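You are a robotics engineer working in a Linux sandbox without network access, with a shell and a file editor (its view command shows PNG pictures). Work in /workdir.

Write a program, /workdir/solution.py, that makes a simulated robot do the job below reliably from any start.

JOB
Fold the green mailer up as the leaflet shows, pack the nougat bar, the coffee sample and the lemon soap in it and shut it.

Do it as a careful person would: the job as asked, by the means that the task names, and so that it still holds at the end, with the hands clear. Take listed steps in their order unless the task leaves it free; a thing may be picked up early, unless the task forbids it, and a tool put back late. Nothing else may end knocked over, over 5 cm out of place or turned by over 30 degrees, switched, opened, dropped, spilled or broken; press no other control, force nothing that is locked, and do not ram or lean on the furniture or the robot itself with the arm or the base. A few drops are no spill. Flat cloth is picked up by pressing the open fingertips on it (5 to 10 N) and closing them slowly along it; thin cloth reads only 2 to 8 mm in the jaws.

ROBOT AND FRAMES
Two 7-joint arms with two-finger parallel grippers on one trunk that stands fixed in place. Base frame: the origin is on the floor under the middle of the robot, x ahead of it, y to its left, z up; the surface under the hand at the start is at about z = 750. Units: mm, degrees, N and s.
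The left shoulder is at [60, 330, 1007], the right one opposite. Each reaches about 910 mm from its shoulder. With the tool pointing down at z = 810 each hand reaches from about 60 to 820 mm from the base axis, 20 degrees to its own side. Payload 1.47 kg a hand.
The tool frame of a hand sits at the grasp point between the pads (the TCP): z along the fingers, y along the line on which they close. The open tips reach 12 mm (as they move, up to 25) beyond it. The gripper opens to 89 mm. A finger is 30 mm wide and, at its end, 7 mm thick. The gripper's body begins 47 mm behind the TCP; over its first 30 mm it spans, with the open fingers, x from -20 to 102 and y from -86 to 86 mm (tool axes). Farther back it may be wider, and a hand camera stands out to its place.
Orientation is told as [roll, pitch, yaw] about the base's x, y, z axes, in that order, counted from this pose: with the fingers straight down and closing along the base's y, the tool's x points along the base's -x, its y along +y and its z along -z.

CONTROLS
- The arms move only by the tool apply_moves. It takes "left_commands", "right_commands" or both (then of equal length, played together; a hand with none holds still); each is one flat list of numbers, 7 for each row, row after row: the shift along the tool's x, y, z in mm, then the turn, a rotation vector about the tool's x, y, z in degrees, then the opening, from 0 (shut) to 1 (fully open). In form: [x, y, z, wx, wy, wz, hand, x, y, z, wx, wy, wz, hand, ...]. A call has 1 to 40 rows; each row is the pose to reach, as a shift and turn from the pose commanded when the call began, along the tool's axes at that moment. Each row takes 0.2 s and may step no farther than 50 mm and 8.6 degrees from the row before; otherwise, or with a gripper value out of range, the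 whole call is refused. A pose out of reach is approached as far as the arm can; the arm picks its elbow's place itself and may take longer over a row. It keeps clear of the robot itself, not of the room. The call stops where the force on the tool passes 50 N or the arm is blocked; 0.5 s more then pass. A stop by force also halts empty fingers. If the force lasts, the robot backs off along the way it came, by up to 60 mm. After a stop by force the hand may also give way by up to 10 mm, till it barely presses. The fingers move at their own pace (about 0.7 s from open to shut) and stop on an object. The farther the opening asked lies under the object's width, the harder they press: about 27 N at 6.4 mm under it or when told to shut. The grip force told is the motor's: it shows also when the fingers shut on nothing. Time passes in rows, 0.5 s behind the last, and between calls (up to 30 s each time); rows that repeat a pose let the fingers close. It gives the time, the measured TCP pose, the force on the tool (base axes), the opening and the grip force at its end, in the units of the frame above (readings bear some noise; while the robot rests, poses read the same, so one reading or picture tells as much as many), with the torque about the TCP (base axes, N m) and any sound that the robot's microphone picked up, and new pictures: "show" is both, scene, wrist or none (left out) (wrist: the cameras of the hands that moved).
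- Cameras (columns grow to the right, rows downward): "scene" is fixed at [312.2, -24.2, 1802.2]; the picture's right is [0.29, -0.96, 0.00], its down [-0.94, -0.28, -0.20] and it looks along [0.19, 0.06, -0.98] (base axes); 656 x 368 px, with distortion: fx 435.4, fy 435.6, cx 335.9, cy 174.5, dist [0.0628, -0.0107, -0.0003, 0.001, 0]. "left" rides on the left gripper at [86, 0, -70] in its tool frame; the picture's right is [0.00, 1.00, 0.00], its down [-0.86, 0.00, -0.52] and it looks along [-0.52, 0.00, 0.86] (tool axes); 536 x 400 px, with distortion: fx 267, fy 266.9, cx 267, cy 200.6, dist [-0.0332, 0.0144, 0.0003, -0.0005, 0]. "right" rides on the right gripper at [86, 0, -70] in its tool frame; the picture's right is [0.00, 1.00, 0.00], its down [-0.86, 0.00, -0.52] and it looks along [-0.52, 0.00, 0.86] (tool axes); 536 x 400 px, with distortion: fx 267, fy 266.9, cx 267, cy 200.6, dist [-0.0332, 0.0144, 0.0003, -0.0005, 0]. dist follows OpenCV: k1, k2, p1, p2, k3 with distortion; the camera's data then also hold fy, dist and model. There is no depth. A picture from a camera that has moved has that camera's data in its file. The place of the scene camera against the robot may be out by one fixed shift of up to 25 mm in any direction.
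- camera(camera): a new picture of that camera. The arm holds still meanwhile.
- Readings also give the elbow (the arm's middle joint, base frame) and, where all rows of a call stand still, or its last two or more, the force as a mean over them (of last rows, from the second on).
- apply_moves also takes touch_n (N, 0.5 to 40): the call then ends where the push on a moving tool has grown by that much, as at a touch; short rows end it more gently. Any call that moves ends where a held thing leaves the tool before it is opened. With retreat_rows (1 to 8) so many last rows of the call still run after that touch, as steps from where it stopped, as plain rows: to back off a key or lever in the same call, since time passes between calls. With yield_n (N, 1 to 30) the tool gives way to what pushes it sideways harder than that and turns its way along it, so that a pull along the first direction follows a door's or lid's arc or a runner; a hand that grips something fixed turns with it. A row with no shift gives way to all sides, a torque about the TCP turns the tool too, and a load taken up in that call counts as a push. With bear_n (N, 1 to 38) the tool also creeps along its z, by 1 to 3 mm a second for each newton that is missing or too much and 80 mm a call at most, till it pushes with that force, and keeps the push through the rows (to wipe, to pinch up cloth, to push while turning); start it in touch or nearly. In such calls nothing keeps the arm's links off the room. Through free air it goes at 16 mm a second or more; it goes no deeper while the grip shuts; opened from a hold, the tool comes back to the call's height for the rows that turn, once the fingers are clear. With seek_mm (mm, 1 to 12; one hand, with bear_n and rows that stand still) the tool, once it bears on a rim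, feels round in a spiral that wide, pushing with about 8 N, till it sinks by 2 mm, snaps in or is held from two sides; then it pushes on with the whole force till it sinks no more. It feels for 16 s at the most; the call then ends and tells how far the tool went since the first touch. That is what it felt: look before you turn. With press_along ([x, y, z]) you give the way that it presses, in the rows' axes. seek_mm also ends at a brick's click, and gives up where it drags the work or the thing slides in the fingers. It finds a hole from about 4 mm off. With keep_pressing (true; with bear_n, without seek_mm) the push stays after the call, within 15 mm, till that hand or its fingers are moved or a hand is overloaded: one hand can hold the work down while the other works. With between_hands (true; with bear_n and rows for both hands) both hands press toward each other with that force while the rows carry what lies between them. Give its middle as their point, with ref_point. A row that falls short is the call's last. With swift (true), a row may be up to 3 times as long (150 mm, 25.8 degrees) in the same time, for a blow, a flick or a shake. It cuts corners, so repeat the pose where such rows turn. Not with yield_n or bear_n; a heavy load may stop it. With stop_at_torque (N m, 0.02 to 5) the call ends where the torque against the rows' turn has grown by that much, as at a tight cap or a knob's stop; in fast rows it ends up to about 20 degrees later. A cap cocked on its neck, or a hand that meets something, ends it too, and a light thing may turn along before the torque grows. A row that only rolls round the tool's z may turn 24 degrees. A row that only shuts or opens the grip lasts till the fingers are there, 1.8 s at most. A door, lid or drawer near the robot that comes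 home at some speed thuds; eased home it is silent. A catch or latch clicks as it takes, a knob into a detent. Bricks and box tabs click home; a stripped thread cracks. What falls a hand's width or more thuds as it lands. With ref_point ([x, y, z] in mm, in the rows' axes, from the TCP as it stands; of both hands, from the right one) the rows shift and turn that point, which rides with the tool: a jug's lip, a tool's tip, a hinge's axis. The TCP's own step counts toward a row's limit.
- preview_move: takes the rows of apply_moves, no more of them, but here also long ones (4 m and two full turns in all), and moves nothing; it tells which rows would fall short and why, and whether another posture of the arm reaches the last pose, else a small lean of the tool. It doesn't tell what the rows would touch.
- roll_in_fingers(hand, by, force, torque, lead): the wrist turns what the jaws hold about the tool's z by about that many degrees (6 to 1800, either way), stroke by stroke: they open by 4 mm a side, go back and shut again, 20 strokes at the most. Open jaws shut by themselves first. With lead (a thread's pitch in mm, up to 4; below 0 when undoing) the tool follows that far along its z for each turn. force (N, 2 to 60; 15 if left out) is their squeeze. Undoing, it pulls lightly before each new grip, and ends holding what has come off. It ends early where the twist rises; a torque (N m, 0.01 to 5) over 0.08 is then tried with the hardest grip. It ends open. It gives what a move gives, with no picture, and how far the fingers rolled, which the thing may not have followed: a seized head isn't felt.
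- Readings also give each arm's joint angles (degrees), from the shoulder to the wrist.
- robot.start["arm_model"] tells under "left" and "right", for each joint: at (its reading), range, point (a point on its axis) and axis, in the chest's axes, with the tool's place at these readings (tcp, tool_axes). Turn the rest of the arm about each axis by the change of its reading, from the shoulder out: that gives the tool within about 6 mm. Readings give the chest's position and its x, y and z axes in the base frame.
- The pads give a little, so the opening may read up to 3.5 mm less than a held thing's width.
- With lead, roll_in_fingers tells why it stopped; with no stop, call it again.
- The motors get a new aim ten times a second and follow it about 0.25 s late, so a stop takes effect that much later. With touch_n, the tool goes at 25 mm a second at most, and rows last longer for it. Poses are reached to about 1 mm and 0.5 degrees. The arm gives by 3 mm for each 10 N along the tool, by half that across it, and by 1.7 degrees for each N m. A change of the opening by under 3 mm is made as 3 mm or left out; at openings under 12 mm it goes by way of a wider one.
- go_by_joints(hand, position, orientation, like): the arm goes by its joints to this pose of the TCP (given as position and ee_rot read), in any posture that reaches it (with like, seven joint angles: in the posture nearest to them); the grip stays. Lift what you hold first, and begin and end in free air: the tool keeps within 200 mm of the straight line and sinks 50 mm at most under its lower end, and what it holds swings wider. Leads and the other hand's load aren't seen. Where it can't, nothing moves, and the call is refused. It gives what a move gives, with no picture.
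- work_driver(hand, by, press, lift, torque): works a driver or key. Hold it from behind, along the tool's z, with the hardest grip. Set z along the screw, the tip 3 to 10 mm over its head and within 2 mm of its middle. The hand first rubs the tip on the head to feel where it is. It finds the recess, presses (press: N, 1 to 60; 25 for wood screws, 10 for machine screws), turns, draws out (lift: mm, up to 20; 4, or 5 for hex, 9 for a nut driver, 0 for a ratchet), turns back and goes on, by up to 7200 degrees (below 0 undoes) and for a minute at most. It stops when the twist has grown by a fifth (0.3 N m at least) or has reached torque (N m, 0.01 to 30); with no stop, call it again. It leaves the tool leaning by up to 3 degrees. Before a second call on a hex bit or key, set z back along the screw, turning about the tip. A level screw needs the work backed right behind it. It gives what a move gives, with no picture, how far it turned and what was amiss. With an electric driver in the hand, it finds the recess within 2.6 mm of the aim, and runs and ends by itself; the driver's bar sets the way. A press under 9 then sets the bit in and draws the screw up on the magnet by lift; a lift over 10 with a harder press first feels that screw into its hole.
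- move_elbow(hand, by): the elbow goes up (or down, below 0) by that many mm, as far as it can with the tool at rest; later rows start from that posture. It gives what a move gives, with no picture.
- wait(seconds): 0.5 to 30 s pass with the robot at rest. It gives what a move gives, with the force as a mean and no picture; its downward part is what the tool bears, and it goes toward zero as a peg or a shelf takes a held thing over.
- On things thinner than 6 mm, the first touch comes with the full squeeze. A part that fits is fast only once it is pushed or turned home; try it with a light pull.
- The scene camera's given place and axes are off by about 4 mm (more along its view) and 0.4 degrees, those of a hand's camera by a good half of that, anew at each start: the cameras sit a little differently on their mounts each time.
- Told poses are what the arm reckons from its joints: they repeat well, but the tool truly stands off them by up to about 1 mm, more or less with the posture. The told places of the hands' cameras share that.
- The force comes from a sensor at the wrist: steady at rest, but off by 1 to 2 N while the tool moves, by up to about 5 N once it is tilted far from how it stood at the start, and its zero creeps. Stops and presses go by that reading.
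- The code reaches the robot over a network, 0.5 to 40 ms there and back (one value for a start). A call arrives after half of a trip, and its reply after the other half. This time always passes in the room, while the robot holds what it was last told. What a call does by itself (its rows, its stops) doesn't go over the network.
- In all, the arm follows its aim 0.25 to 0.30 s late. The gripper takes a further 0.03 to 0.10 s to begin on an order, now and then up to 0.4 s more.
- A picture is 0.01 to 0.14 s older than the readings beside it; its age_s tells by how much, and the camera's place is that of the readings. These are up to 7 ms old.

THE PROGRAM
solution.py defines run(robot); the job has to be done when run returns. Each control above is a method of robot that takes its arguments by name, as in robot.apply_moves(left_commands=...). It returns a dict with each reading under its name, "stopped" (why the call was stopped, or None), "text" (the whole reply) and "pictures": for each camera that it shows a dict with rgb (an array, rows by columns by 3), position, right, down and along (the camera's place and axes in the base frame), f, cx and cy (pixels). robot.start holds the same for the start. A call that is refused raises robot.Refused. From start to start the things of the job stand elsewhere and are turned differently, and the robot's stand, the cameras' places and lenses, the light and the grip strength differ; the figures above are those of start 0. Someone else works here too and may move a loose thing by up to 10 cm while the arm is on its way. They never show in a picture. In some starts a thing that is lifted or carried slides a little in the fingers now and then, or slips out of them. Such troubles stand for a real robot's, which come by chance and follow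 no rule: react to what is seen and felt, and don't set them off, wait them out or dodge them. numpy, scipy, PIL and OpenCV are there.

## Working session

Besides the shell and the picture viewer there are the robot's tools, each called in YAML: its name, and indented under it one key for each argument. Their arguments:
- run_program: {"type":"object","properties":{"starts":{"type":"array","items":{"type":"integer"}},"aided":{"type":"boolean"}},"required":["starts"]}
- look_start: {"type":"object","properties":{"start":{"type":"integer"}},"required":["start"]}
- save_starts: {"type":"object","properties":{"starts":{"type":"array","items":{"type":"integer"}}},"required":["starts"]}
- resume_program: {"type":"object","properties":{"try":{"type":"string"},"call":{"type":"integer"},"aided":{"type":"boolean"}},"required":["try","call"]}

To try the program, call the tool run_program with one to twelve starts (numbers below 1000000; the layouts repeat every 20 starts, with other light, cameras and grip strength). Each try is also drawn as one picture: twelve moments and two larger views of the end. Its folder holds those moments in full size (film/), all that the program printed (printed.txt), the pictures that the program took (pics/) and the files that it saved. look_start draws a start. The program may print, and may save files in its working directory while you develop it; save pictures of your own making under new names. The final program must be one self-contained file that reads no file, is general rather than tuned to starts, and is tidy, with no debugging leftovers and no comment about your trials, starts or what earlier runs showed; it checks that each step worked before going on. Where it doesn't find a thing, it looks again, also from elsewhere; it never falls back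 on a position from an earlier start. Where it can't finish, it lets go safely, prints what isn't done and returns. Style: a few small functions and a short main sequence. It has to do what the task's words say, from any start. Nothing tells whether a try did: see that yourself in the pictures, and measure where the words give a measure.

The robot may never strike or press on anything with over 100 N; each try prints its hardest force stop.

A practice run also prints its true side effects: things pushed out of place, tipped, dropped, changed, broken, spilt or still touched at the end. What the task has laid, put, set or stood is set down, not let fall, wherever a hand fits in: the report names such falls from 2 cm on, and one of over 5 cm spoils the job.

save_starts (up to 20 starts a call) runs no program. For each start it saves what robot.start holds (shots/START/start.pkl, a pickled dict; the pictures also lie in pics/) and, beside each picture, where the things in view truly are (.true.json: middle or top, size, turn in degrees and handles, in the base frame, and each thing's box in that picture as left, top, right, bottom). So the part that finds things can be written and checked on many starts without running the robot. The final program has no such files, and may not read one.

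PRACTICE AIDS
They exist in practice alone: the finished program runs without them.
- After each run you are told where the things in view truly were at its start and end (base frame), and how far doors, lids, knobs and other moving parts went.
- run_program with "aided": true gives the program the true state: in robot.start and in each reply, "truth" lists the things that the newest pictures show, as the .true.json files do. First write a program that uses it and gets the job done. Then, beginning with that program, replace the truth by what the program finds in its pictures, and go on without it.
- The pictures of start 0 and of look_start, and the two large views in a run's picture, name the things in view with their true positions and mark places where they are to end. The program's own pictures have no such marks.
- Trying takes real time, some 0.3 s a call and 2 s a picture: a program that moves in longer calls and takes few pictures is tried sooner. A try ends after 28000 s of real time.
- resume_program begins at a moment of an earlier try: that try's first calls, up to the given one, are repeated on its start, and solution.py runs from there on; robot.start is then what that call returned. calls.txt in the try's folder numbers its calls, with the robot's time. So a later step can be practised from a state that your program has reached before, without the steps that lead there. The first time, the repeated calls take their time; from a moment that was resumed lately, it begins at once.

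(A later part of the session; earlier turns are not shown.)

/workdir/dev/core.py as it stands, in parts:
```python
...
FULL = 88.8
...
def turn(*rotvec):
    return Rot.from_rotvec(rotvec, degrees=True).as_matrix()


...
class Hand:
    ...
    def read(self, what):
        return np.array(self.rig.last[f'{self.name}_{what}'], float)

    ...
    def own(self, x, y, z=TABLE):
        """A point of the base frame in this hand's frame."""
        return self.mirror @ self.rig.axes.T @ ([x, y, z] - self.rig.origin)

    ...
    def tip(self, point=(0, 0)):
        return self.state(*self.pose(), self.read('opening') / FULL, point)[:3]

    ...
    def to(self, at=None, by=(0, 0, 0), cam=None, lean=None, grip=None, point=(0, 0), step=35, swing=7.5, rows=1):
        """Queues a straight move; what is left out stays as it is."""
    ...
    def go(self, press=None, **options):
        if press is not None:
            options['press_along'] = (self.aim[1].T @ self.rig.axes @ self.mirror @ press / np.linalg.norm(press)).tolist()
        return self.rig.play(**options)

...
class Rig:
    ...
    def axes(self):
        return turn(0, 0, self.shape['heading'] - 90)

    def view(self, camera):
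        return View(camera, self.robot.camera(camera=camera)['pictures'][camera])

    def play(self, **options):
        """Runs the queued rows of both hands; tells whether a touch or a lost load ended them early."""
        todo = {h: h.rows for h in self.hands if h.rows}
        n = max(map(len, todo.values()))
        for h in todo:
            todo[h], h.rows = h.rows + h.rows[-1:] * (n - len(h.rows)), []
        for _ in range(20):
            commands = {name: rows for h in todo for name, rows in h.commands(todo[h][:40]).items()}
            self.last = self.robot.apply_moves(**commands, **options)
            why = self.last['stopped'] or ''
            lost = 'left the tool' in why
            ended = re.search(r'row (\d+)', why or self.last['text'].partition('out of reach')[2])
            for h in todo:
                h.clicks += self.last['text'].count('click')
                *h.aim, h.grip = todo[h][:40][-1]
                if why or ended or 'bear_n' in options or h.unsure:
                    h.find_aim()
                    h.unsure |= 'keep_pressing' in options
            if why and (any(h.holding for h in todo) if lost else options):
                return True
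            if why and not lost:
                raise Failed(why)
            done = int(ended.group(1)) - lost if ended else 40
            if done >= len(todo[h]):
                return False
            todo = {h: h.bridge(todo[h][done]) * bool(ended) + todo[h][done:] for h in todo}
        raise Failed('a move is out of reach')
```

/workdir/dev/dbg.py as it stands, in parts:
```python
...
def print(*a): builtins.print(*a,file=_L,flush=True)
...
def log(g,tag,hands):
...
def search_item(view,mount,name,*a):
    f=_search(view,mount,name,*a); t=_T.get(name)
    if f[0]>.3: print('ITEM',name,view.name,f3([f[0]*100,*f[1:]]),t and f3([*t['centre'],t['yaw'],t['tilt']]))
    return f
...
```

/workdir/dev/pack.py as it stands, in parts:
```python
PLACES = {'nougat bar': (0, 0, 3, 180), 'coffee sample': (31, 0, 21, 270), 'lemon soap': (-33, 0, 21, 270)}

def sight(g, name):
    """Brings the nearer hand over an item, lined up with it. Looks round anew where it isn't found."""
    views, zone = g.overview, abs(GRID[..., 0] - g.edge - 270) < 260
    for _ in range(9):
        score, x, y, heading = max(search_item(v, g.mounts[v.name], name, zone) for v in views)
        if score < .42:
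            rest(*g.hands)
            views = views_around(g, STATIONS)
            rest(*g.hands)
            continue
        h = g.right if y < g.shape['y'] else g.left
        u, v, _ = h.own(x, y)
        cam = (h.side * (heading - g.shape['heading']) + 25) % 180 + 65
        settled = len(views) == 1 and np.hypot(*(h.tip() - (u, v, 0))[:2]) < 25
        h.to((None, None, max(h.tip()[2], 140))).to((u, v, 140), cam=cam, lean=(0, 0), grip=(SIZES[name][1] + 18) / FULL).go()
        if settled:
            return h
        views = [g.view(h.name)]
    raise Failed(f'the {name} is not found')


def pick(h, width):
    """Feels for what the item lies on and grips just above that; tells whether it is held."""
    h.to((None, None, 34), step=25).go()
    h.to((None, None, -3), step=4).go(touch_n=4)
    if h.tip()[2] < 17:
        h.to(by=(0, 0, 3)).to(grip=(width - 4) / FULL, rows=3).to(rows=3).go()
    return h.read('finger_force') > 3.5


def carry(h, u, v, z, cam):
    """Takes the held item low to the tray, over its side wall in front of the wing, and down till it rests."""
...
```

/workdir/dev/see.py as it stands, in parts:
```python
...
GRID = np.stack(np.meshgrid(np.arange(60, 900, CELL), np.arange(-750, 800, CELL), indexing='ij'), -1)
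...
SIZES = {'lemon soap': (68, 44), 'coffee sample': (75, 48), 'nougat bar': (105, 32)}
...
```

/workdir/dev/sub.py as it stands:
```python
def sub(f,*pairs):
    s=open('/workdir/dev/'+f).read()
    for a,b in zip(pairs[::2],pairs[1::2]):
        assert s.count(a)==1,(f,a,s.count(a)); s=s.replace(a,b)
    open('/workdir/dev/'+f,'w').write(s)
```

```bash
cd /workdir; dev/R 080 200 12; sed -n '/== 10 pack/,$p' runs/080_start39/log.txt | cut -c1-170 | head -70
```

```text
## 080_start21 == 12 shut 872.0 edge 204.0 goal [354.           0.23332406   0.        ]
drag            52s  BOX 0 -14 1 y-1 t0 !!STOP:row 4 (right hand): the force on the tool passed its limit at 50 N (the readings are from after the 
drag            60s  BOX -1 4 1 y-1 t0 !!STOP:row 16 (left hand): the force on the tool passed its limit at 50 N (the readings are from after the 
raise_walls: stopped in row 16 (left hand): the force on the tool passed its limit at 50 N (the readings are from after the stop); the commanded pose is now the measured one
lower_lid       917s  l=-10 tf=103 BOX 4 -69 1 y-0 t0 !!STOP:row 3 (right hand): the force on the tool passed its limit at 53 N (the readings are from after the 
shut: stopped in row 3 (right hand): the force on the tool passed its limit at 53 N (the readings are from after the stop); the commanded pose is now the measured one
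DONE 1003.2
## 080_start27 == 12 shut 819.6 edge 255.0 goal [405.          -0.73988139   0.        ]
DONE 889.9
## 080_start30 == 12 shut 833.9 edge 204.0 goal [354.           1.77725864   0.        ]
DONE 904.2
## 080_start31 == 12 shut 831.5 edge 357.0 goal [492.         121.55277643   0.        ]
DONE 901.2
## 080_start32 == 12 shut 900.6 edge 357.0 goal [492.          49.99345224   0.        ]
pack: the coffee sample is not in the tray
pack: the lemon soap is not in the tray
DONE 971.0
## 080_start33 == 12 shut 853.5 edge 204.0 goal [354.         143.34813281   0.        ]
drag            56s  BOX -23 4 1 y15 t0 !!STOP:row 7 (left hand): the force on the tool passed its limit at 50 N (the readings are from after the  
DONE 927.4
## 080_start34 == 12 shut 872.2 edge 306.0 goal [441.           0.24048924   0.        ]
pack: the lemon soap is not in the tray
DONE 943.7
## 080_start36 == 12 shut 845.5 edge 207.0 goal [357.          1.9870676   0.       ]
pack: the coffee sample is not in the tray
DONE 913.6
## 080_start37 == 12 shut 814.7 edge 258.0 goal [408.          90.78235684   0.        ]
DONE 886.5
## 080_start38 == 12 shut 821.1 edge 204.0 goal [354.         16.3291421   0.       ]
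DONE 892.7
## 080_start39 == 10 pack 725.2 coffee sample edge 255.0 goal [405.           0.68572755   0.        ]
pack: the coffee sample is not in the tray
pack: the coffee sample is not in the tray
pack: the coffee sample is not in the tray
pack: the coffee sample is not in the tray
FAILED the coffee sample is not in the tray
== 10 pack 725.2 coffee sample
rest            728s |l 269.1 42.0 288.9 F 0.1 0.0 0.3 |r 271.0 39.4 290.2 F -0.4 0.4 0.1 | 
ITEM coffee sample left 41 549 546 0 514 -423 767 5 0
ITEM coffee sample right 57 516 -420 6 514 -423 767 5 0
ITEM coffee sample left 56 288 549 177 514 -423 767 5 0
ITEM coffee sample right 38 285 -546 105 514 -423 767 5 0
sight           740s |r 421.1 115.1 139.5 F -1.0 0.1 0.8 | 
ITEM coffee sample right 74 513 -423 6 514 -423 767 5 0
sight           742s |r 423.4 111.2 139.4 F -0.6 0.3 0.0 | 
pick            744s |r 422.8 111.6 34.3 F -0.8 0.3 0.8 | 
pick            745s |r 423.1 111.6 25.6 F -0.2 0.0 1.4 | touch 
pack            748s |r 422.8 111.2 149.5 F -0.3 0.0 0.1 | 
pack: the coffee sample is not in the tray
clear_hands     749s |l 269.2 41.7 278.1 F 0.4 -0.3 0.4 | 
clear_hands     750s |l 269.2 41.7 278.1 F 0.3 -0.4 0.4 | 
rest            750s |l 269.2 41.9 289.6 F 0.1 -0.3 0.1 | 
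clear_hands     752s |r 422.9 111.4 150.0 F -0.6 0.9 0.3 | 
clear_hands     753s |r 422.9 111.5 150.2 F -0.4 0.7 0.3 | 
rest            755s |r 271.0 39.1 291.0 F -0.8 0.1 0.1 | 
rest            757s |l 269.0 41.9 290.8 F 0.3 0.1 0.1 |r 271.0 38.6 290.1 F -0.6 0.7 0.1 | 
ITEM coffee sample left 41 549 546 0 520 -393 767 5 0
ITEM coffee sample right 57 516 -420 6 520 -393 767 5 0
ITEM coffee sample left 56 288 549 177 520 -393 767 5 0
ITEM coffee sample right 38 285 -546 105 520 -393 767 5 0
sight           765s |r 421.2 114.8 139.5 F -0.5 0.4 0.5 | 
ITEM coffee sample right 73 519 -393 6 520 -393 767 5 0
sight           767s |r 394.4 118.2 140.3 F -0.8 1.0 -0.3 | 
ITEM coffee sample right 75 519 -393 6 520 -393 767 5 0
sight           768s |r 394.3 117.8 140.4 F -0.7 0.7 0.1 | 
pick            770s |r 394.0 117.9 34.1 F -0.9 0.2 0.3 | 
pick            771s |r 393.8 118.3 24.9 F -0.6 0.1 0.4 | touch 
pack            774s |r 394.2 117.5 149.2 F -0.6 0.3 -0.2 | 
pack: the coffee sample is not in the tray
clear_hands     775s |l 269.1 41.8 278.1 F 0.2 -0.2 0.1 | 
clear_hands     776s |l 269.1 41.8 278.1 F 0.1 -0.1 0.0 | 
rest            776s |l 269.1 41.9 289.9 F 0.3 -0.2 0.3 | 
clear_hands     778s |r 394.1 117.8 150.3 F -1.0 0.3 0.0 | 
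clear_hands     779s |r 394.2 118.0 150.6 F -1.0 0.2 0.1 | 
rest            781s |r 271.5 39.5 290.0 F -0.4 0.6 0.3 | 
rest            782s |l 269.8 41.4 290.2 F -0.1 -0.0 0.3 |r 270.9 38.8 289.4 F -0.4 0.6 -0.4 | 
ITEM coffee sample left 41 549 546 0 520 -393 767 5 0
ITEM coffee sample right 57 516 -420 6 520 -393 767 5 0
ITEM coffee sample left 56 288 549 177 520 -393 767 5 0
ITEM coffee sample right 38 285 -546 105 520 -393 767 5 0
sight           791s |r 421.0 113.7 139.0 F -0.8 0.4 -0.5 | 
ITEM coffee sample right 72 519 -393 6 520 -393 767 5 0
sight           793s |r 394.5 116.4 139.0 F -0.3 0.4 -0.1 | 
ITEM coffee sample right 71 519 -393 6 520 -393 767 5 0
sight           794s |r 393.7 116.4 139.1 F -0.6 0.4 -0.2 | 
pick            796s |r 393.8 116.5 33.2 F -0.5 0.2 0.2 | 
pick            797s |r 393.7 116.3 24.4 F -0.6 0.3 0.0 | touch 
pack            800s |r 393.4 116.9 149.5 F -0.8 0.4 0.0 | 
pack: the coffee sample is not in the tray
clear_hands     801s |l 269.1 41.9 277.8 F 0.1 -0.1 0.4 | 
clear_hands     802s |l 269.1 41.9 277.8 F 0.1 -0.3 0.3 | 
rest            803s |l 269.3 41.8 289.8 F -0.2 0.1 0.3 | 
clear_hands     805s |r 393.7 116.4 150.4 F -0.6 0.3 0.3 | 
clear_hands     806s |r 393.7 116.4 150.5 F -0.7 0.4 0.3 | 
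rest            808s |r 270.7 38.8 290.7 F -0.7 0.6 0.1 | 
rest            810s |l 269.3 41.8 289.3 F 0.1 -0.3 0.3 |r 271.9 38.7 290.2 F -0.8 0.8 -0.4 | 
ITEM coffee sample left 41 549 546 0 520 -393 767 5 0
ITEM coffee sample right 57 516 -420 6 520 -393 767 5 0
ITEM coffee sample left 56 288 549 177 520 -393 767 5 0
ITEM coffee sample right 38 285 -546 105 520 -393 767 5 0
sight           817s |r 423.2 113.9 140.9 F -0.7 0.7 0.4 | 
ITEM coffee sample right 70 519 -393 6 520 -393 767 5 0
sight           819s |r 396.2 116.8 140.9 F -0.5 0.9 -0.4 | 
ITEM coffee sample right 68 519 -393 6 520 -393 767 5 0
sight           821s |r 395.7 116.6 140.8 F -0.6 0.6 -0.1 | 
pick            822s |r 395.9 116.6 34.8 F -0.5 0.7 0.5 | 
```

```bash
cd /workdir; for s in 32 34 36; do grep -B7 -A1 "^pack: " runs/080_start$s/log.txt | grep -v "^rest\|^clear\|^sight" | cut -c1-130; done; echo; sed -n '/== 12 shut/,$p' runs/080_start21/log.txt | cut -c1-170 | head -60; sed -n '1,30p' runs/080_start21/log.txt | cut -c1-200
```

```text
ITEM coffee sample right 75 708 -210 75 708 -209 767 78 0
pick            776s |r 207.3 277.7 35.1 F 0.1 0.3 -0.1 | 
pick            778s |r 207.8 277.0 7.3 F 0.2 0.4 0.6 | touch 
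pick            780s |r 207.8 276.9 10.3 F 0.3 0.1 -0.3 op47.6/9 | 
carry           784s |r 213.2 28.0 40.0 F 0.3 0.4 -0.1 | !!STOP:row 15 (right hand): the held thing left the tool; the commanded p
pack            786s |r 213.0 27.4 150.3 F 0.3 0.3 -0.3 | 
pack: the coffee sample is not in the tray
--
ITEM lemon soap right 96 618 -201 87 618 -196 767 87 0
pick            848s |r 200.1 185.9 33.7 F 0.1 0.3 0.0 | 
pick            851s |r 199.8 186.8 7.3 F 0.2 0.1 0.5 | touch 
pick            853s |r 200.2 186.5 10.2 F 0.2 0.2 -0.2 | 
pack            856s |r 200.0 185.9 149.9 F 0.4 0.5 -0.5 | 
pack: the lemon soap is not in the tray
ITEM lemon soap right 91 681 -306 126 681 -304 767 -55 0
pick            814s |r 308.2 280.6 34.2 F 0.6 0.4 1.6 | 
pick            817s |r 308.6 280.5 7.9 F 0.3 0.5 1.6 | touch 
pick            819s |r 308.7 279.9 11.4 F 0.5 0.1 1.1 op44.0/18 | 
carry           822s |r 241.9 65.4 39.6 F 0.2 0.2 1.0 | !!STOP:row 11 (right hand): the held thing left the tool; the commanded po
pack            824s |r 242.0 65.0 149.6 F 0.7 0.0 0.2 | 
pack: the lemon soap is not in the tray
ITEM coffee sample right 77 546 -288 30 548 -289 767 -152 0
pick            758s |r 292.1 144.8 34.7 F -0.6 -0.1 0.2 | 
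pick            760s |r 292.3 144.8 7.8 F -0.1 0.0 1.0 | touch 
pick            762s |r 291.6 144.6 11.4 F -0.4 -0.1 0.0 op47.1/8 | 
carry           766s |r 251.3 55.4 40.6 F -0.0 -0.2 0.1 | !!STOP:row 15 (right hand): the held thing left the tool; the commanded 
pack            768s |r 252.0 54.9 149.7 F -0.4 -0.1 0.0 | 
pack: the coffee sample is not in the tray

== 12 shut 872.0
observe         881s |l 175.4 9.1 210.6 F -0.3 -0.2 -0.2 |r 175.1 9.7 211.2 F -0.5 0.4 -0.4 | 
SEE lr n446 r0.004 at 401 -3 0.0 err 0.0 0.2 0.0 f=91(90) b=90(89) l=-36(-35)
rest            883s |l 273.7 38.7 290.2 F -0.1 0.1 -0.5 |r 267.0 38.8 290.9 F 0.0 0.4 -0.3 | 
shut            890s |l 170.4 -19.7 129.7 F -0.2 0.3 -0.4 | 
hold            892s |l 104.6 -23.7 64.8 F 0.0 -0.6 -0.1 | 
hold            894s |l 104.4 -23.8 55.6 F 0.0 -0.4 0.5 | touch 
hold            896s |l 103.3 -22.2 54.5 F 3.6 -7.5 23.9 op44.0/8 | 
lower_lid       902s |r 9.8 57.3 150.5 F 0.0 0.9 -0.4 | bw=91 l=-20 
lower_lid       905s |r 9.9 3.9 153.8 F -0.4 1.2 -0.3 | l=-2 BOX 5 -18 2 y-0 t0 !!STOP:row 11 (left hand): the held thing left the tool; the commanded pose is now the mea
lower_lid       910s |r 9.5 -59.5 113.5 F 2.3 4.2 9.1 op75.6/13 | l=19 tf=65 BOX 4 -60 1 y-1 t0 
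lower_lid       912s |r 9.0 -43.4 107.7 F 1.5 -0.8 10.3 op60.0/6 | l=3 tf=90 BOX 4 -70 2 y-0 t0 
lower_lid       914s |r 8.9 -4.6 102.3 F 4.7 6.6 23.1 op60.0/18 | l=-17 tf=112 BOX 4 -70 1 y-0 t0 
lower_lid       915s |r 8.7 -3.9 102.2 F 6.5 8.7 30.4 op60.0/16 | BOX 4 -70 1 y-0 t0 
lower_lid       916s |r 8.3 -5.1 102.0 F 10.5 9.7 41.3 op60.0/7 | BOX 4 -70 1 y-0 t0 
lower_lid       917s |r 7.7 -10.8 107.0 F 1.0 -0.0 4.7 | l=-10 tf=103 BOX 4 -69 1 y-0 t0 !!STOP:row 3 (right hand): the force on the tool passed its limit at 53 N (the re
shut: stopped in row 3 (right hand): the force on the tool passed its limit at 53 N (the readings are from after the stop); the commanded pose is now the measured one
clear_hands     919s |r 7.9 -9.8 110.0 F 1.2 0.8 8.0 | BOX 4 -69 1 y-0 t0 
clear_hands     921s |r 8.1 -10.8 129.0 F 0.6 -0.0 0.6 | l=-8 tf=81 BOX 4 -68 1 y-0 t0 
rest            924s |r 266.9 45.3 289.9 F -0.1 0.3 -0.5 | l=-4 tf=55 BOX 6 -67 1 y-0 t0 
clear_hands     928s |l 105.1 -23.5 28.6 F -0.5 -0.0 -0.1 | BOX 6 -67 1 y-0 t0 
clear_hands     933s |l 104.6 -23.6 130.3 F -0.3 0.2 -0.4 | BOX 6 -67 1 y-0 t0 
rest            934s |l 273.2 39.8 289.9 F -0.3 -0.2 -0.6 | riw=92 BOX 6 -67 1 y-0 t0 
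observe         941s |l 175.3 9.7 210.4 F -0.3 -0.4 -0.2 |r 174.7 10.0 210.3 F 0.3 0.4 -0.3 | BOX 6 -67 1 y-0 t0 
SEE lr n95 r0.200 at 373 -9 -0.0 err 38.8 0.2 -0.0 f=78(90) b=103(90) l=-11(-4)
SEE lr n442 r0.006 at 332 -9 -0.3 err -1.5 -0.2 -0.3 f=91(90) b=97(90) l=-17(-4)
rest            943s |l 280.4 105.7 289.9 F -0.5 -0.2 -0.2 |r 260.9 108.8 289.7 F 0.1 0.6 -0.8 | 
shut            950s |l 171.2 -19.4 129.8 F -0.2 -0.1 0.6 | 
hold            952s |l 105.2 -24.2 64.6 F -0.4 -0.3 0.0 | 
hold            954s |l 105.0 -23.1 55.1 F -0.0 -0.4 0.2 | touch 
hold            956s |l 103.8 -21.9 54.4 F 3.0 -7.4 24.8 op44.4/8 | 
lower_lid       961s |r 9.9 55.9 152.0 F -0.5 0.2 3.5 | l=22 tf=61 
lower_lid       967s |r 10.1 -63.2 110.8 F -0.0 1.9 1.2 | l=57 tf=63 
lower_lid       968s |r 10.1 -44.5 104.6 F -0.4 0.5 2.2 | 
lower_lid       970s |r 9.9 -16.1 88.3 F -0.7 -3.9 2.6 | l=60 tf=112 
lower_lid       972s |r 10.3 -16.4 85.5 F 1.6 -1.6 5.2 op56.0/4 | l=61 tf=114 BOX 1 3 1 y0 t0 
lower_lid       973s |r 10.0 -18.7 80.7 F 3.1 -1.1 8.0 op56.0/6 | l=66 BOX 1 3 1 y0 t0 
lower_lid       975s |r 10.0 -44.6 74.2 F -1.2 0.4 1.4 | l=77 tf=100 
lower_lid       977s |r 10.1 -69.3 67.6 F -0.3 1.8 1.6 | l=85 tf=95 
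lower_lid       979s |r 9.9 -69.6 60.1 F 0.3 1.3 1.4 | l=89 tf=90 
lower_lid       982s |r 10.3 -70.3 190.3 F -0.0 0.5 0.0 | 
let_go          983s |l 103.6 -24.4 113.7 F -0.2 -0.2 -0.5 | !!STOP:row 4 (left hand): the held thing left the tool; the commanded pose is now the measured one 
let_go          984s |l 102.1 -19.3 119.5 F -0.4 -0.2 -0.4 | 
rest            987s |l 279.7 105.7 289.9 F -0.1 -0.3 -0.2 |r 260.5 107.5 290.9 F -0.1 0.6 -0.4 | 
observe         997s |l 175.4 9.8 210.0 F -0.6 -0.1 0.0 |r 175.2 9.6 209.8 F -0.2 0.8 -0.6 | 
SEE lr n486 r0.009 at 334 -11 -0.6 err 0.4 -0.1 0.4 f=90(89) b=93(91) l=88(89) t=90(90) lw=90(100) rw=90(101)
rest            999s |l 283.2 102.4 291.4 F -0.4 -0.1 0.1 |r 258.7 108.4 289.7 F -0.3 0.1 -0.6 | 
DONE 1003.2
== 0 look_round 0.0
views_around    12s |l 170.1 30.1 269.8 F -0.0 0.2 0.0 |r 169.4 30.5 269.9 F -0.1 0.1 -0.1 | 
views_around    14s |l 224.6 120.3 270.3 F -0.3 -0.1 -0.1 |r 225.3 119.9 270.4 F -0.1 -0.1 0.0 | 
views_around    19s |l 225.3 30.1 270.0 F -0.3 0.2 0.0 |r 224.7 29.3 270.2 F 0.1 -0.0 -0.2 | 
SEE lrlrlr n1281 r0.001 at 402 0 0.0 err 0.6 0.2 0.0
rest            22s |l 270.1 38.5 290.2 F -0.3 -0.0 0.2 |r 270.3 38.4 290.1 F -0.2 -0.4 -0.3 | 
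== 1 raise_walls 29.1
edge 204.0 goal [354.           0.23332406   0.        ]
views_around    32s |l 170.3 30.6 270.1 F -0.0 0.1 -0.1 |r 170.2 30.8 270.4 F 0.2 -0.1 -0.2 | 
SEE lr n616 r0.001 at 402 -0 0.0 err 0.9 -0.0 0.0
drag            37s |l 100.4 1.3 2.6 F 2.1 -2.3 7.8 op0.0/22 |r 100.2 1.1 2.9 F 1.8 -2.2 7.7 op0.0/22 | BOX -0 -18 1 y-0 t0 
drag            41s |l 99.6 5.0 2.6 F 2.0 3.6 9.4 op0.0/21 |r 99.7 4.0 2.8 F 2.0 3.6 7.4 op0.0/22 | BOX 0 9 1 y-1 t0 
drag            44s |l 149.4 -0.3 199.5 F -0.2 0.0 -0.1 op0.0/22 |r 149.6 -0.2 200.3 F -0.5 0.1 -0.3 op0.0/23 | BOX 0 7 2 y-1 t0 
views_around    45s |l 170.2 30.6 270.8 F -0.4 -0.3 -0.1 |r 170.4 31.1 270.5 F 0.2 -0.0 -0.4 | BOX 0 -10 2 y-1 t0 
SEE lr n602 r0.001 at 344 0 -0.6 err -0.1 0.2 0.4
drag            50s |l 99.7 1.1 2.6 F 3.6 -2.9 10.0 op0.0/22 |r 99.9 1.6 2.6 F 3.0 -3.5 10.6 op0.0/22 | BOX 0 4 1 y-1 t0 
drag            52s |l 99.7 -14.0 2.7 F 0.1 0.0 0.6 op0.0/22 |r 99.4 -16.1 2.9 F 0.0 0.0 -0.4 op0.0/23 | BOX 0 -14 1 y-1 t0 !!STOP:row 4 (right hand): the force on the tool passed its limit at 50 N (t
drag            54s |l 149.3 0.2 200.1 F 0.2 0.1 0.2 op0.0/23 |r 149.4 0.2 199.1 F -0.2 0.5 -0.9 op0.0/23 | BOX 0 -14 1 y-1 t0 
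views_around    55s |l 170.4 31.2 269.8 F -0.2 -0.1 0.1 |r 169.9 31.0 270.2 F 0.1 0.3 -0.4 | BOX 0 -10 1 y-1 t0 
SEE lr n615 r0.001 at 345 -1 -0.6 err 0.6 -0.5 0.4
drag            60s |l 99.3 0.8 2.8 F -0.0 -0.4 1.9 op0.0/22 |r 99.2 0.1 2.7 F -0.2 -0.1 -0.2 op0.0/23 | BOX -1 4 1 y-1 t0 !!STOP:row 16 (left hand): the force on the tool passed its limit at 50 N (th
raise_walls: stopped in row 16 (left hand): the force on the tool passed its limit at 50 N (the readings are from after the stop); the commanded pose is now the measured one
clear_hands     62s |l 99.3 1.2 2.9 F 0.0 1.3 1.9 | BOX -1 3 1 y0 t0 
clear_hands     67s |l 99.3 0.6 129.9 F 0.2 0.1 -0.1 | BOX -1 3 2 y0 t0 
rest            70s |l 271.8 96.7 290.1 F 0.1 0.2 0.2 | BOX -1 3 1 y0 t0 
clear_hands     73s |r 99.1 0.6 2.9 F -0.3 0.1 2.0 | BOX -1 3 1 y0 t0 
clear_hands     79s |r 99.7 0.3 130.2 F -0.2 -0.1 -0.5 | BOX -1 3 1 y0 t0 
rest            81s |r 269.1 101.3 290.0 F -0.1 0.4 0.1 | BOX -1 3 1 y0 t0 
views_around    86s |l 169.4 30.6 269.7 F -0.2 0.5 -0.2 |r 169.9 29.8 270.5 F -0.1 -0.1 0.0 | BOX -1 3 1 y0 t0 
SEE lr n615 r0.001 at 345 -0 -0.3 err 0.6 -0.2 -0.3
```

View /workdir/runs/080_start21/film.png

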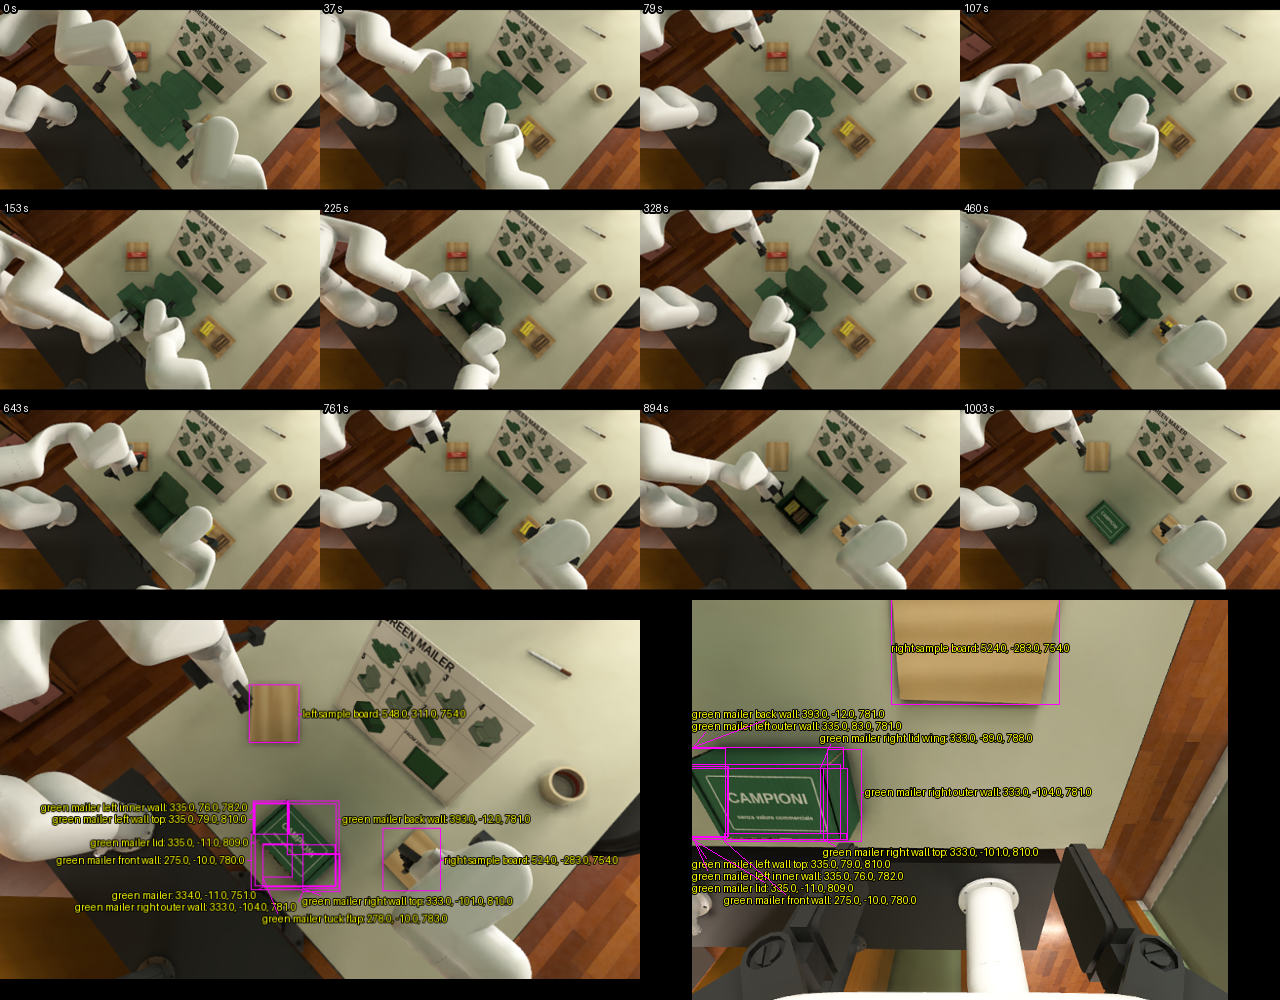

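```bash
cd /workdir; sed -n '/== 11 pack/,/== 12/p' runs/080_start32/log.txt | grep "ITEM\|pick\|carry" | cut -c1-130; python3 - <<'E'
import glob,re
for f in sorted(glob.glob('runs/0[78]*/log.txt')):
    seen={}
    for l in open(f):
        m=re.match(r'ITEM (\w+ \w+) \w+ (\S+ ){4}(-?\d+) (-?\d+) (\d+) (-?\d+) (\d+)',l)
        if m:
            p=(int(m[3]),int(m[4]),int(m[5]),int(m[6]),int(m[7])); s=seen.setdefault(m[1],[])
            if not s or abs(s[-1][0]-p[0])+abs(s[-1][1]-p[1])>4: s.append(p)
    o={k:v for k,v in seen.items() if len(v)>2}
    if o: print(f[5:16],o)
E
grep -h "^pick.*op" runs/079*/log.txt runs/080*/log.txt | grep -o "op.*" | tr -d '|\n' | fold -w 200
```

```text
ITEM lemon soap right 87 615 -198 90 618 -196 767 87 0
ITEM lemon soap right 83 618 -201 90 618 -196 767 87 0
ITEM lemon soap right 96 618 -201 87 618 -196 767 87 0
pick            848s |r 200.1 185.9 33.7 F 0.1 0.3 0.0 | 
pick            851s |r 199.8 186.8 7.3 F 0.2 0.1 0.5 | touch 
pick            853s |r 200.2 186.5 10.2 F 0.2 0.2 -0.2 | 
ITEM lemon soap right 87 615 -198 90 710 -195 767 87 0
ITEM lemon soap right 83 618 -201 90 710 -195 767 87 0
ITEM lemon soap right 89 714 -198 87 710 -195 767 87 0
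ITEM lemon soap right 90 711 -198 87 710 -195 767 87 0
pick            882s |r 196.5 279.1 34.4 F 0.0 -0.1 -0.1 | 
pick            885s |r 196.5 279.5 7.5 F 0.3 0.3 0.9 | touch 
pick            887s |r 196.4 279.3 10.6 F 0.0 0.0 -0.1 op44.0/18 | 
carry           894s |r -34.5 1.0 43.1 F 0.0 -0.3 -0.2 op44.0/18 | 
carry           897s |r -35.0 0.8 23.0 F -0.0 0.3 0.5 op44.0/18 | touch 
ITEM lemon soap right 88 435 36 177 430 34 780 179 0
074_start17 {'lemon soap': [(519, -231, 767, -89, 0), (455, -225, 767, -54, 0), (393, 30, 780, 1, 0)]}
074_start7/ {'lemon soap': [(501, -432, 767, -93, 0), (489, -410, 767, -84, 0), (401, 33, 780, 0, 0)]}
079_start28 {'nougat bar': [(558, 364, 767, 176, 0), (555, 362, 767, 172, 0), (403, -4, 762, 90, 0)]}
080_start32 {'coffee sample': [(708, -209, 767, 78, 0), (525, -214, 759, 138, 0), (433, -33, 780, -180, 0)], 'lemon soap': [(618, -196, 767, 87, 0), (710, -195, 767, 87, 0), (430, 34, 780, 179, 0)]}
080_start34 {'lemon soap': [(681, -304, 767, -55, 0), (556, -266, 764, -31, 7), (402, 35, 780, 1, 0)]}
080_start36 {'coffee sample': [(548, -289, 767, -152, 0), (481, -256, 765, -95, 7), (399, -29, 780, 1, 0)]}
op31.3/9  op47.6/9  op44.1/18  op31.7/9  op47.7/9  op44.0/18  op31.2/9  op47.7/8  op44.1/19  op31.2/10  op48.4/10  op44.0/18  op30.8/13  op30.8/13  op47.2/12  op44.0/18  op31.3/9  op31.3/8  op47.5/8  
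op44.0/18  op31.2/13  op47.2/14  op44.0/18  op31.3/10  op47.7/10  op44.1/18  op31.3/8  op47.7/8  op44.0/18  op31.3/10  op47.5/10  op44.0/19  op31.1/9  op47.6/9  op47.6/11  op44.0/18  op31.1/10  op47.5
/10  op43.9/19  op31.3/9  op47.3/9  op44.0/18  op44.4/19  op31.2/9  op47.1/8  op48.0/10  op44.1/19  op31.3/8  op48.1/10  op44.1/18  op31.3/8  op48.4/10  op44.0/18  op31.3/11  
```

```bash
cd /workdir; python3 - <<'E'
import glob,re,collections
c=collections.Counter()
for f in sorted(glob.glob('runs/07[4-9]*/log.txt')+glob.glob('runs/08*/log.txt')):
    for l in open(f):
        m=re.search(r'row (\d+) \((\w)\w+ hand\): the held',l)
        if m:
            c[l.split()[0], f'|{m[2]} ' in l]+=1
            if l.startswith('carry') or f'|{m[2]} ' not in l: print(f[5:16],l[:70],m[1])
print(c)
E
grep -h "^lower_lid" runs/079*/log.txt runs/080*/log.txt | grep BOX | grep -o "BOX.*t[0-9]" | sort | uniq -c | sort -rn | head -20
```

```text
074_start17 carry           782s |r 222.8 34.1 39.4 F 0.6 0.3 -0.5 | !!STOP:row 11 11
074_start7/ carry           792s |r 379.8 -0.2 39.6 F 0.4 0.8 0.2 | !!STOP:row 6 ( 6
074_start7/ carry           859s |r 363.4 58.1 40.3 F 0.6 1.0 0.8 | !!STOP:row 8 ( 8
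079_start28 carry           810s |l 338.6 125.0 39.4 F -0.7 1.3 -0.1 | !!STOP:row  6
079_start29 carry           735s |l 382.4 176.5 39.6 F -0.7 -0.0 0.0 | !!STOP:row  5
080_start21 lower_lid       905s |r 9.9 3.9 153.8 F -0.4 1.2 -0.3 | l=-2 BOX 5 -18 11
080_start32 carry           784s |r 213.2 28.0 40.0 F 0.3 0.4 -0.1 | !!STOP:row 15 15
080_start34 carry           822s |r 241.9 65.4 39.6 F 0.2 0.2 1.0 | !!STOP:row 11  11
080_start36 carry           766s |r 251.3 55.4 40.6 F -0.0 -0.2 0.1 | !!STOP:row 1 15
Counter({('let_go', True): 114, ('observe', True): 25, ('close_side', True): 20, ('lock_side', True): 11, ('carry', True): 8, ('lower_lid', True): 1, ('lower_lid', False): 1})
      4 BOX 2 4 1 y-0 t0
      3 BOX 4 -70 1 y-0 t0
      3 BOX 2 4 1 y1 t0
      2 BOX 1 3 1 y0 t0
      1 BOX 5 -18 2 y-0 t0
      1 BOX 4 -70 2 y-0 t0
      1 BOX 4 -69 1 y-0 t0
      1 BOX 4 -60 1 y-1 t0
      1 BOX 2 1 1 y-0 t0
```

```bash
cd /workdir/dev; python3 - <<'E'
from sub import sub
sub('core.py',"""            lost = 'left the tool' in why
""","""            lost = 'left the tool' in why and any(f'{h.name} hand' in why for h in todo)
""")
sub('pack.py','''def sight(g, name):
    """Brings the nearer hand over an item, lined up with it. Looks round anew where it isn't found."""
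    views, zone = g.overview, abs(GRID[..., 0] - g.edge - 270) < 260
''','''def hover(h, x, y, heading, width):
    """Brings the open fingers over an item, one to each side of it."""
    u, v, _ = h.own(x, y)
    cam = (h.side * (heading - h.rig.shape['heading']) + 25) % 180 + 65
    h.to((None, None, max(h.tip()[2], 140))).to((u, v, 140), cam=cam, lean=(0, 0), grip=min(1, (width + 18) / FULL)).go()


def pick(h, width):
    """Feels for what the item lies on and grips just above that; tells whether it is held."""
    h.to((None, None, 34), step=25).go()
    h.to((None, None, -3), step=4).go(touch_n=4)
    h.to(by=(0, 0, 3)).to(grip=(width - 4) / FULL, rows=3).to(rows=3).go()
    return h.read('finger_force') > 3.5


def set_apart(h, name, view, zone, x, y, heading):
    """Where no finger fits between an item and its neighbour, takes it by its ends and moves it aside."""
    (length, width), axes = SIZES[name], turn(0, 0, heading)[:2, :2]
    for other in list(PLACES)[list(PLACES).index(name) + 1:]:
        score, *place, _ = search_item(view, h.rig.mounts[view.name], other, zone)
        along, across = np.subtract(place, (x, y)) @ axes
        lack = (width + SIZES[other][1]) / 2 + 28 - abs(across)
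        if score > .42 and abs(along) < 55 and lack > 0 and length < FULL - 10:
            hover(h, x, y, heading + 90, length)
            if pick(h, length):
                u, v, _ = h.own(*(x, y) - np.copysign(lack + 12, across) * axes[:, 1])
                h.to(by=(0, 0, 8), step=4).to((u, v, None), step=10).go()
                h.to((None, None, 0), step=2).go(touch_n=2.5)
            h.to(grip=1, rows=3).to((None, None, 140), step=15).go()
            hover(h, x, y, heading, width)
            return True
    return False


def sight(g, name):
    """Brings the nearer hand over an item, lined up with it. Looks round anew where it isn't found."""
    views, zone = g.overview, abs(GRID[..., 0] - g.edge - 270) < 260
''',
'''        u, v, _ = h.own(x, y)
        cam = (h.side * (heading - g.shape['heading']) + 25) % 180 + 65
        settled = len(views) == 1 and np.hypot(*(h.tip() - (u, v, 0))[:2]) < 25
        h.to((None, None, max(h.tip()[2], 140))).to((u, v, 140), cam=cam, lean=(0, 0), grip=(SIZES[name][1] + 18) / FULL).go()
        if settled:
            return h
''','''        settled = len(views) == 1 and np.hypot(*(h.tip() - h.own(x, y))[:2]) < 25
        hover(h, x, y, heading, SIZES[name][1])
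        if settled and not set_apart(h, name, views[0], zone, x, y, heading):
            return h
''',
'''def pick(h, width):
    """Feels for what the item lies on and grips just above that; tells whether it is held."""
    h.to((None, None, 34), step=25).go()
    h.to((None, None, -3), step=4).go(touch_n=4)
    if h.tip()[2] < 17:
        h.to(by=(0, 0, 3)).to(grip=(width - 4) / FULL, rows=3).to(rows=3).go()
    return h.read('finger_force') > 3.5


''','')
E
cd ..; dev/M 080_start39; dev/C 080_start39; grep -n "^pack: " runs/080_start39/log.txt | head -2; grep " 75[0-9]\.[0-9] s\| 74[0-9]\.[0-9] s" runs/080_start39/calls.txt | tr '\n' ';'
```

```text
080_start39 look_round:0 raise_walls:14 fold_ears:69 fold_ears:89 fold_side:107 fold_side:158 fold_wing:210 fold_wing:231 fold_tuck:254 pack:270 pack:285
257:pack: the coffee sample is not in the tray
277:pack: the coffee sample is not in the tray
290 740.5 s apply_moves;291 740.5 s camera;292 742.4 s apply_moves;293 744.0 s apply_moves;294 745.4 s apply_moves;295 747.9 s apply_moves;296 749.0 s apply_moves;297 749.8 s apply_moves;298 750.5 s apply_moves;299 751.3 s go_by_joints;300 752.4 s apply_moves;301 753.2 s apply_moves;302 755.1 s apply_moves;303 756.0 s go_by_joints;304 756.7 s apply_moves;305 757.5 s go_by_joints;306 758.3 s go_by_joints;
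```

resume_program:
  try: "runs/080_start39"
  call: 303
  aided: true

```text
start 39: the program ran to its end; ended at 919 s after 71 calls; force stops 0; side effects: none; picture: runs/081_start39/film.png
truly, at the start (base frame, mm): green mailer middle [435.0, 9.0, 751.0], turned -84.0 degrees; nougat bar middle [524.0, 352.0, 767.0], turned 99.0 degrees; green mailer inside top [439.0, 10.0, 753.0], turned -84.0 degrees; coffee sample middle [514.0, -423.0, 767.0], turned 5.0 degrees; lemon soap middle [499.0, -332.0, 767.0], turned 14.0 degrees; green mailer left outer wall middle [421.0, 131.0, 751.0], turned to -0.0 degrees (shut 90.0, open 0.0); green mailer left back ear middle [508.0, 134.0, 751.0], turned to 0.0 degrees (shut 90.0, open 0.0); green mailer left wall top middle [418.0, 163.0, 751.0], turned to 0.0 degrees (shut 90.0, open 0.0); right sample board middle [507.0, -379.0, 754.0], turned 9.0 degrees; green mailer right inner wall middle [455.0, -176.0, 751.0], turned to 0.0 degrees (shut 90.0, open 0.0); green mailer back wall middle [522.0, 19.0, 751.0], turned to -0.0 degrees (shut 90.0, open 0.0); green mailer left inner wall middle [414.0, 195.0, 751.0], turned to 0.0 degrees (shut 90.0, open 0.0); green mailer left front ear middle [336.0, 115.0, 751.0], turned to -0.0 degrees (shut 90.0, open 0.0); green mailer right wall top middle [452.0, -144.0, 751.0], turned to 0.0 degrees (shut 90.0, open 0.0); green mailer front wall middle [348.0, 0.0, 751.0], turned to 0.0 degrees (shut 90.0, open 0.0); green mailer left lid wing middle [598.0, 131.0, 751.0], turned to 0.0 degrees (shut 90.0, open 0.0)
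truly, at the end (base frame, mm): green mailer middle [401.0, -1.0, 751.0], turned -90.0 degrees; green mailer right wall top middle [400.0, -91.0, 810.0], turned to 85.5 degrees (shut 90.0, open 0.0); green mailer left wall top middle [401.0, 89.0, 810.0], turned to 84.5 degrees (shut 90.0, open 0.0); left sample board middle [524.0, 352.0, 754.0], turned 96.0 degrees; right sample board middle [508.0, -379.0, 754.0], turned 9.0 degrees; green mailer right outer wall middle [400.0, -94.0, 781.0], turned to 89.5 degrees (shut 90.0, open 0.0); green mailer left outer wall middle [401.0, 93.0, 781.0], turned to 89.5 degrees (shut 90.0, open 0.0); green mailer right lid wing middle [400.0, -79.0, 788.0], turned to 99.0 degrees (shut 90.0, open 0.0); green mailer right inner wall middle [400.0, -87.0, 782.0], turned to 93.8 degrees (shut 90.0, open 0.0); green mailer left lid wing middle [401.0, 78.0, 788.0], turned to 99.3 degrees (shut 90.0, open 0.0); green mailer left inner wall middle [401.0, 86.0, 782.0], turned to 94.8 degrees (shut 90.0, open 0.0); green mailer lid middle [401.0, -1.0, 809.0], turned to 89.5 degrees (shut 90.0, open 0.0); green mailer back wall middle [459.0, -1.0, 781.0], turned to 91.2 degrees (shut 90.0, open 0.0); green mailer tuck flap middle [344.0, 0.0, 783.0], turned to 90.1 degrees (shut 90.0, open 0.0); green mailer front wall middle [341.0, 0.0, 780.0], turned to 89.2 degrees (shut 90.0, open 0.0)
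truly, parts that move: green mailer left outer wall turns from 90 (shut) to 0 (open) degrees: -0 at the start, -0 to 90.6 on the way, 89.5 at the end; green mailer left back ear turns from 90 (shut) to 0 (open) degrees: 0 at the start, -78.8 to 155.1 on the way, 89.5 at the end; green mailer left wall top turns from 90 (shut) to 0 (open) degrees: 0 at the start, 0 to 88.5 on the way, 84.5 at the end; green mailer right inner wall turns from 90 (shut) to 0 (open) degrees: 0 at the start, 0 to 122.3 on the way, 93.8 at the end; green mailer back wall turns from 90 (shut) to 0 (open) degrees: -0 at the start, -0 to 163.1 on the way, 91.2 at the end; green mailer left inner wall turns from 90 (shut) to 0 (open) degrees: 0 at the start, 0 to 136.3 on the way, 94.8 at the end; green mailer left front ear turns from 90 (shut) to 0 (open) degrees: -0 at the start, -27.8 to 154.5 on the way, 89.5 at the end; green mailer right wall top turns from 90 (shut) to 0 (open) degrees: 0 at the start, 0 to 91.1 on the way, 85.5 at the end
```

```bash
cd /workdir; sed -n '1,/== 11/p' runs/081_start39/log.txt | cut -c1-120 | head -40; grep -n "lfe" runs/080_start39/log.txt | head -14 | cut -c1-170
```

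```text
/workdir/runs/080_start39/st_725.2.pkl
== 10 pack 756.0 coffee sample
rest            757s |l 269.0 42.0 290.0 F 0.5 -0.1 0.3 |r 270.7 39.0 290.0 F -0.2 0.4 -0.1 | lbe=90 liw=95 llw=99 low=9
ITEM coffee sample left 41 549 546 0 520 -393 767 5 0
ITEM coffee sample right 57 516 -420 6 520 -393 767 5 0
ITEM coffee sample left 56 288 549 177 520 -393 767 5 0
ITEM coffee sample right 38 285 -546 105 520 -393 767 5 0
hover           765s |r 421.7 114.4 140.2 F -0.5 0.4 0.5 | lfe=90 l=-35 
ITEM coffee sample right 74 519 -393 6 520 -393 767 5 0
hover           766s |r 394.9 117.3 140.2 F -0.4 0.8 0.2 | 
ITEM coffee sample right 70 519 -393 6 520 -393 767 5 0
hover           768s |r 394.6 117.3 140.3 F -0.5 0.5 0.2 | 
ITEM lemon soap right 77 498 -330 12 499 -332 767 14 0
hover           772s |r 394.1 117.5 138.8 F -0.5 -0.1 -0.1 | 
pick            773s |r 394.2 118.3 33.5 F -0.4 0.6 0.5 | rbe=90 
pick            776s |r 394.1 117.7 8.7 F -0.7 0.9 1.2 | touch 
pick            778s |r 394.1 117.5 12.9 F -0.7 0.1 -0.2 op74.3/10 | 
set_apart       779s |r 415.6 119.7 21.2 F -0.8 0.5 -0.3 op74.3/10 | 
set_apart       781s |r 415.2 119.6 10.6 F -0.4 0.2 0.8 op74.3/11 | touch 
set_apart       784s |r 415.4 120.3 140.4 F -0.7 0.1 -0.1 | 
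hover           788s |r 394.4 117.9 139.8 F -0.7 0.3 -0.1 | 
ITEM coffee sample right 78 522 -417 6 522 -415 767 5 0
hover           790s |r 417.4 121.0 140.0 F -0.8 0.5 -0.1 | 
ITEM lemon soap right 76 495 -333 12 499 -332 767 14 0
pick            792s |r 418.4 120.9 33.6 F -0.6 1.0 0.3 | 
pick            794s |r 418.4 121.4 8.0 F -0.8 0.5 0.6 | touch 
pick            796s |r 418.5 120.6 11.5 F -0.4 0.2 0.1 op47.6/10 | 
carry           804s |r 31.0 -0.7 43.5 F -0.5 0.3 -0.1 op47.6/10 | bw=90 fw=90 rfe=90 riw=94 
carry           807s |r 30.9 -0.5 23.1 F -0.7 0.8 0.0 op47.6/11 | touch 
pack            810s |r 31.1 -0.3 149.7 F -0.5 0.5 -0.3 | 
likeness        812s |r 0.0 -19.4 149.7 F -0.5 0.8 -0.3 | 
ITEM coffee sample right 45 387 -15 90 399 -30 780 -179 0
== 11 pack 811.5 lemon soap
38:flatten         102s |l 49.6 -13.2 35.2 F -1.5 -5.6 11.3 | fw=138 lfe=-6 rfe=-6 BOX -6 12 1 y-2 t0 
39:flatten         103s |l 47.2 -10.5 31.2 F -1.6 -7.9 20.0 op37.3/3 | fw=145 lfe=-22 rfe=-22 BOX -6 12 1 y-2 t0 
40:flatten         105s |l 47.3 -10.4 31.1 F -2.1 -7.5 15.4 | lfe=-24 rfe=-24 BOX -6 12 1 y-2 t0 
44:raise_back      118s |r 57.6 249.3 74.5 F 0.7 0.2 -2.1 op0.0/22 | lfe=-26 rfe=-26 
46:raise_back      127s |r -44.6 48.2 52.6 F 0.0 2.0 -0.1 op0.0/23 | bw=108 fw=148 lfe=-28 l=1 rfe=-28 
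55:release_walls   148s |l 112.7 -61.8 148.1 F -0.0 -0.3 0.0 |r 211.8 15.5 143.0 F 0.0 -0.3 -0.5 op0.0/22 | fw=88 lfe=-14 rbe=-41 rfe=-14 BOX -3 -1 1 y-1 t0 
58:SEE rl n430 r0.012 at 414 6 -2.8 err -0.0 0.0 0.2 f=88(88) b=91(162) l=-26(-27) lfe=-14(-14) lbe=-43(-41) rfe=-11(-14) rbe=-39(-41)
82:fold_ear        225s |l 74.0 -21.2 18.9 F 1.0 1.2 0.1 op0.0/22 | fw=86 lfe=133 
83:fold_ear        226s |l 53.3 -31.8 22.3 F 0.1 1.4 0.2 op0.0/22 | fw=81 lfe=154 
84:fold_ear        230s |l 149.9 0.4 111.5 F 0.1 0.3 0.2 op0.0/22 | fw=74 lfe=79 
89:SEE l n152 r0.004 at 418 6 -2.3 err 1.1 -1.4 0.7 f=77(78) b=74(73) l=-27(-27) lfe=78(79) lbe=82(79)
166:close_side      449s |l 120.1 16.1 59.1 F 0.3 -1.3 3.7 | fw=88 lbe=88 lfe=88 liw=56 low=75 lwt=9 
167:close_side      456s |l 83.3 15.8 28.7 F -1.5 -1.0 2.1 | lbe=90 lfe=90 liw=136 low=90 lwt=20 !!STOP:row 24 (left hand): the held thing left the tool; the commanded po
```

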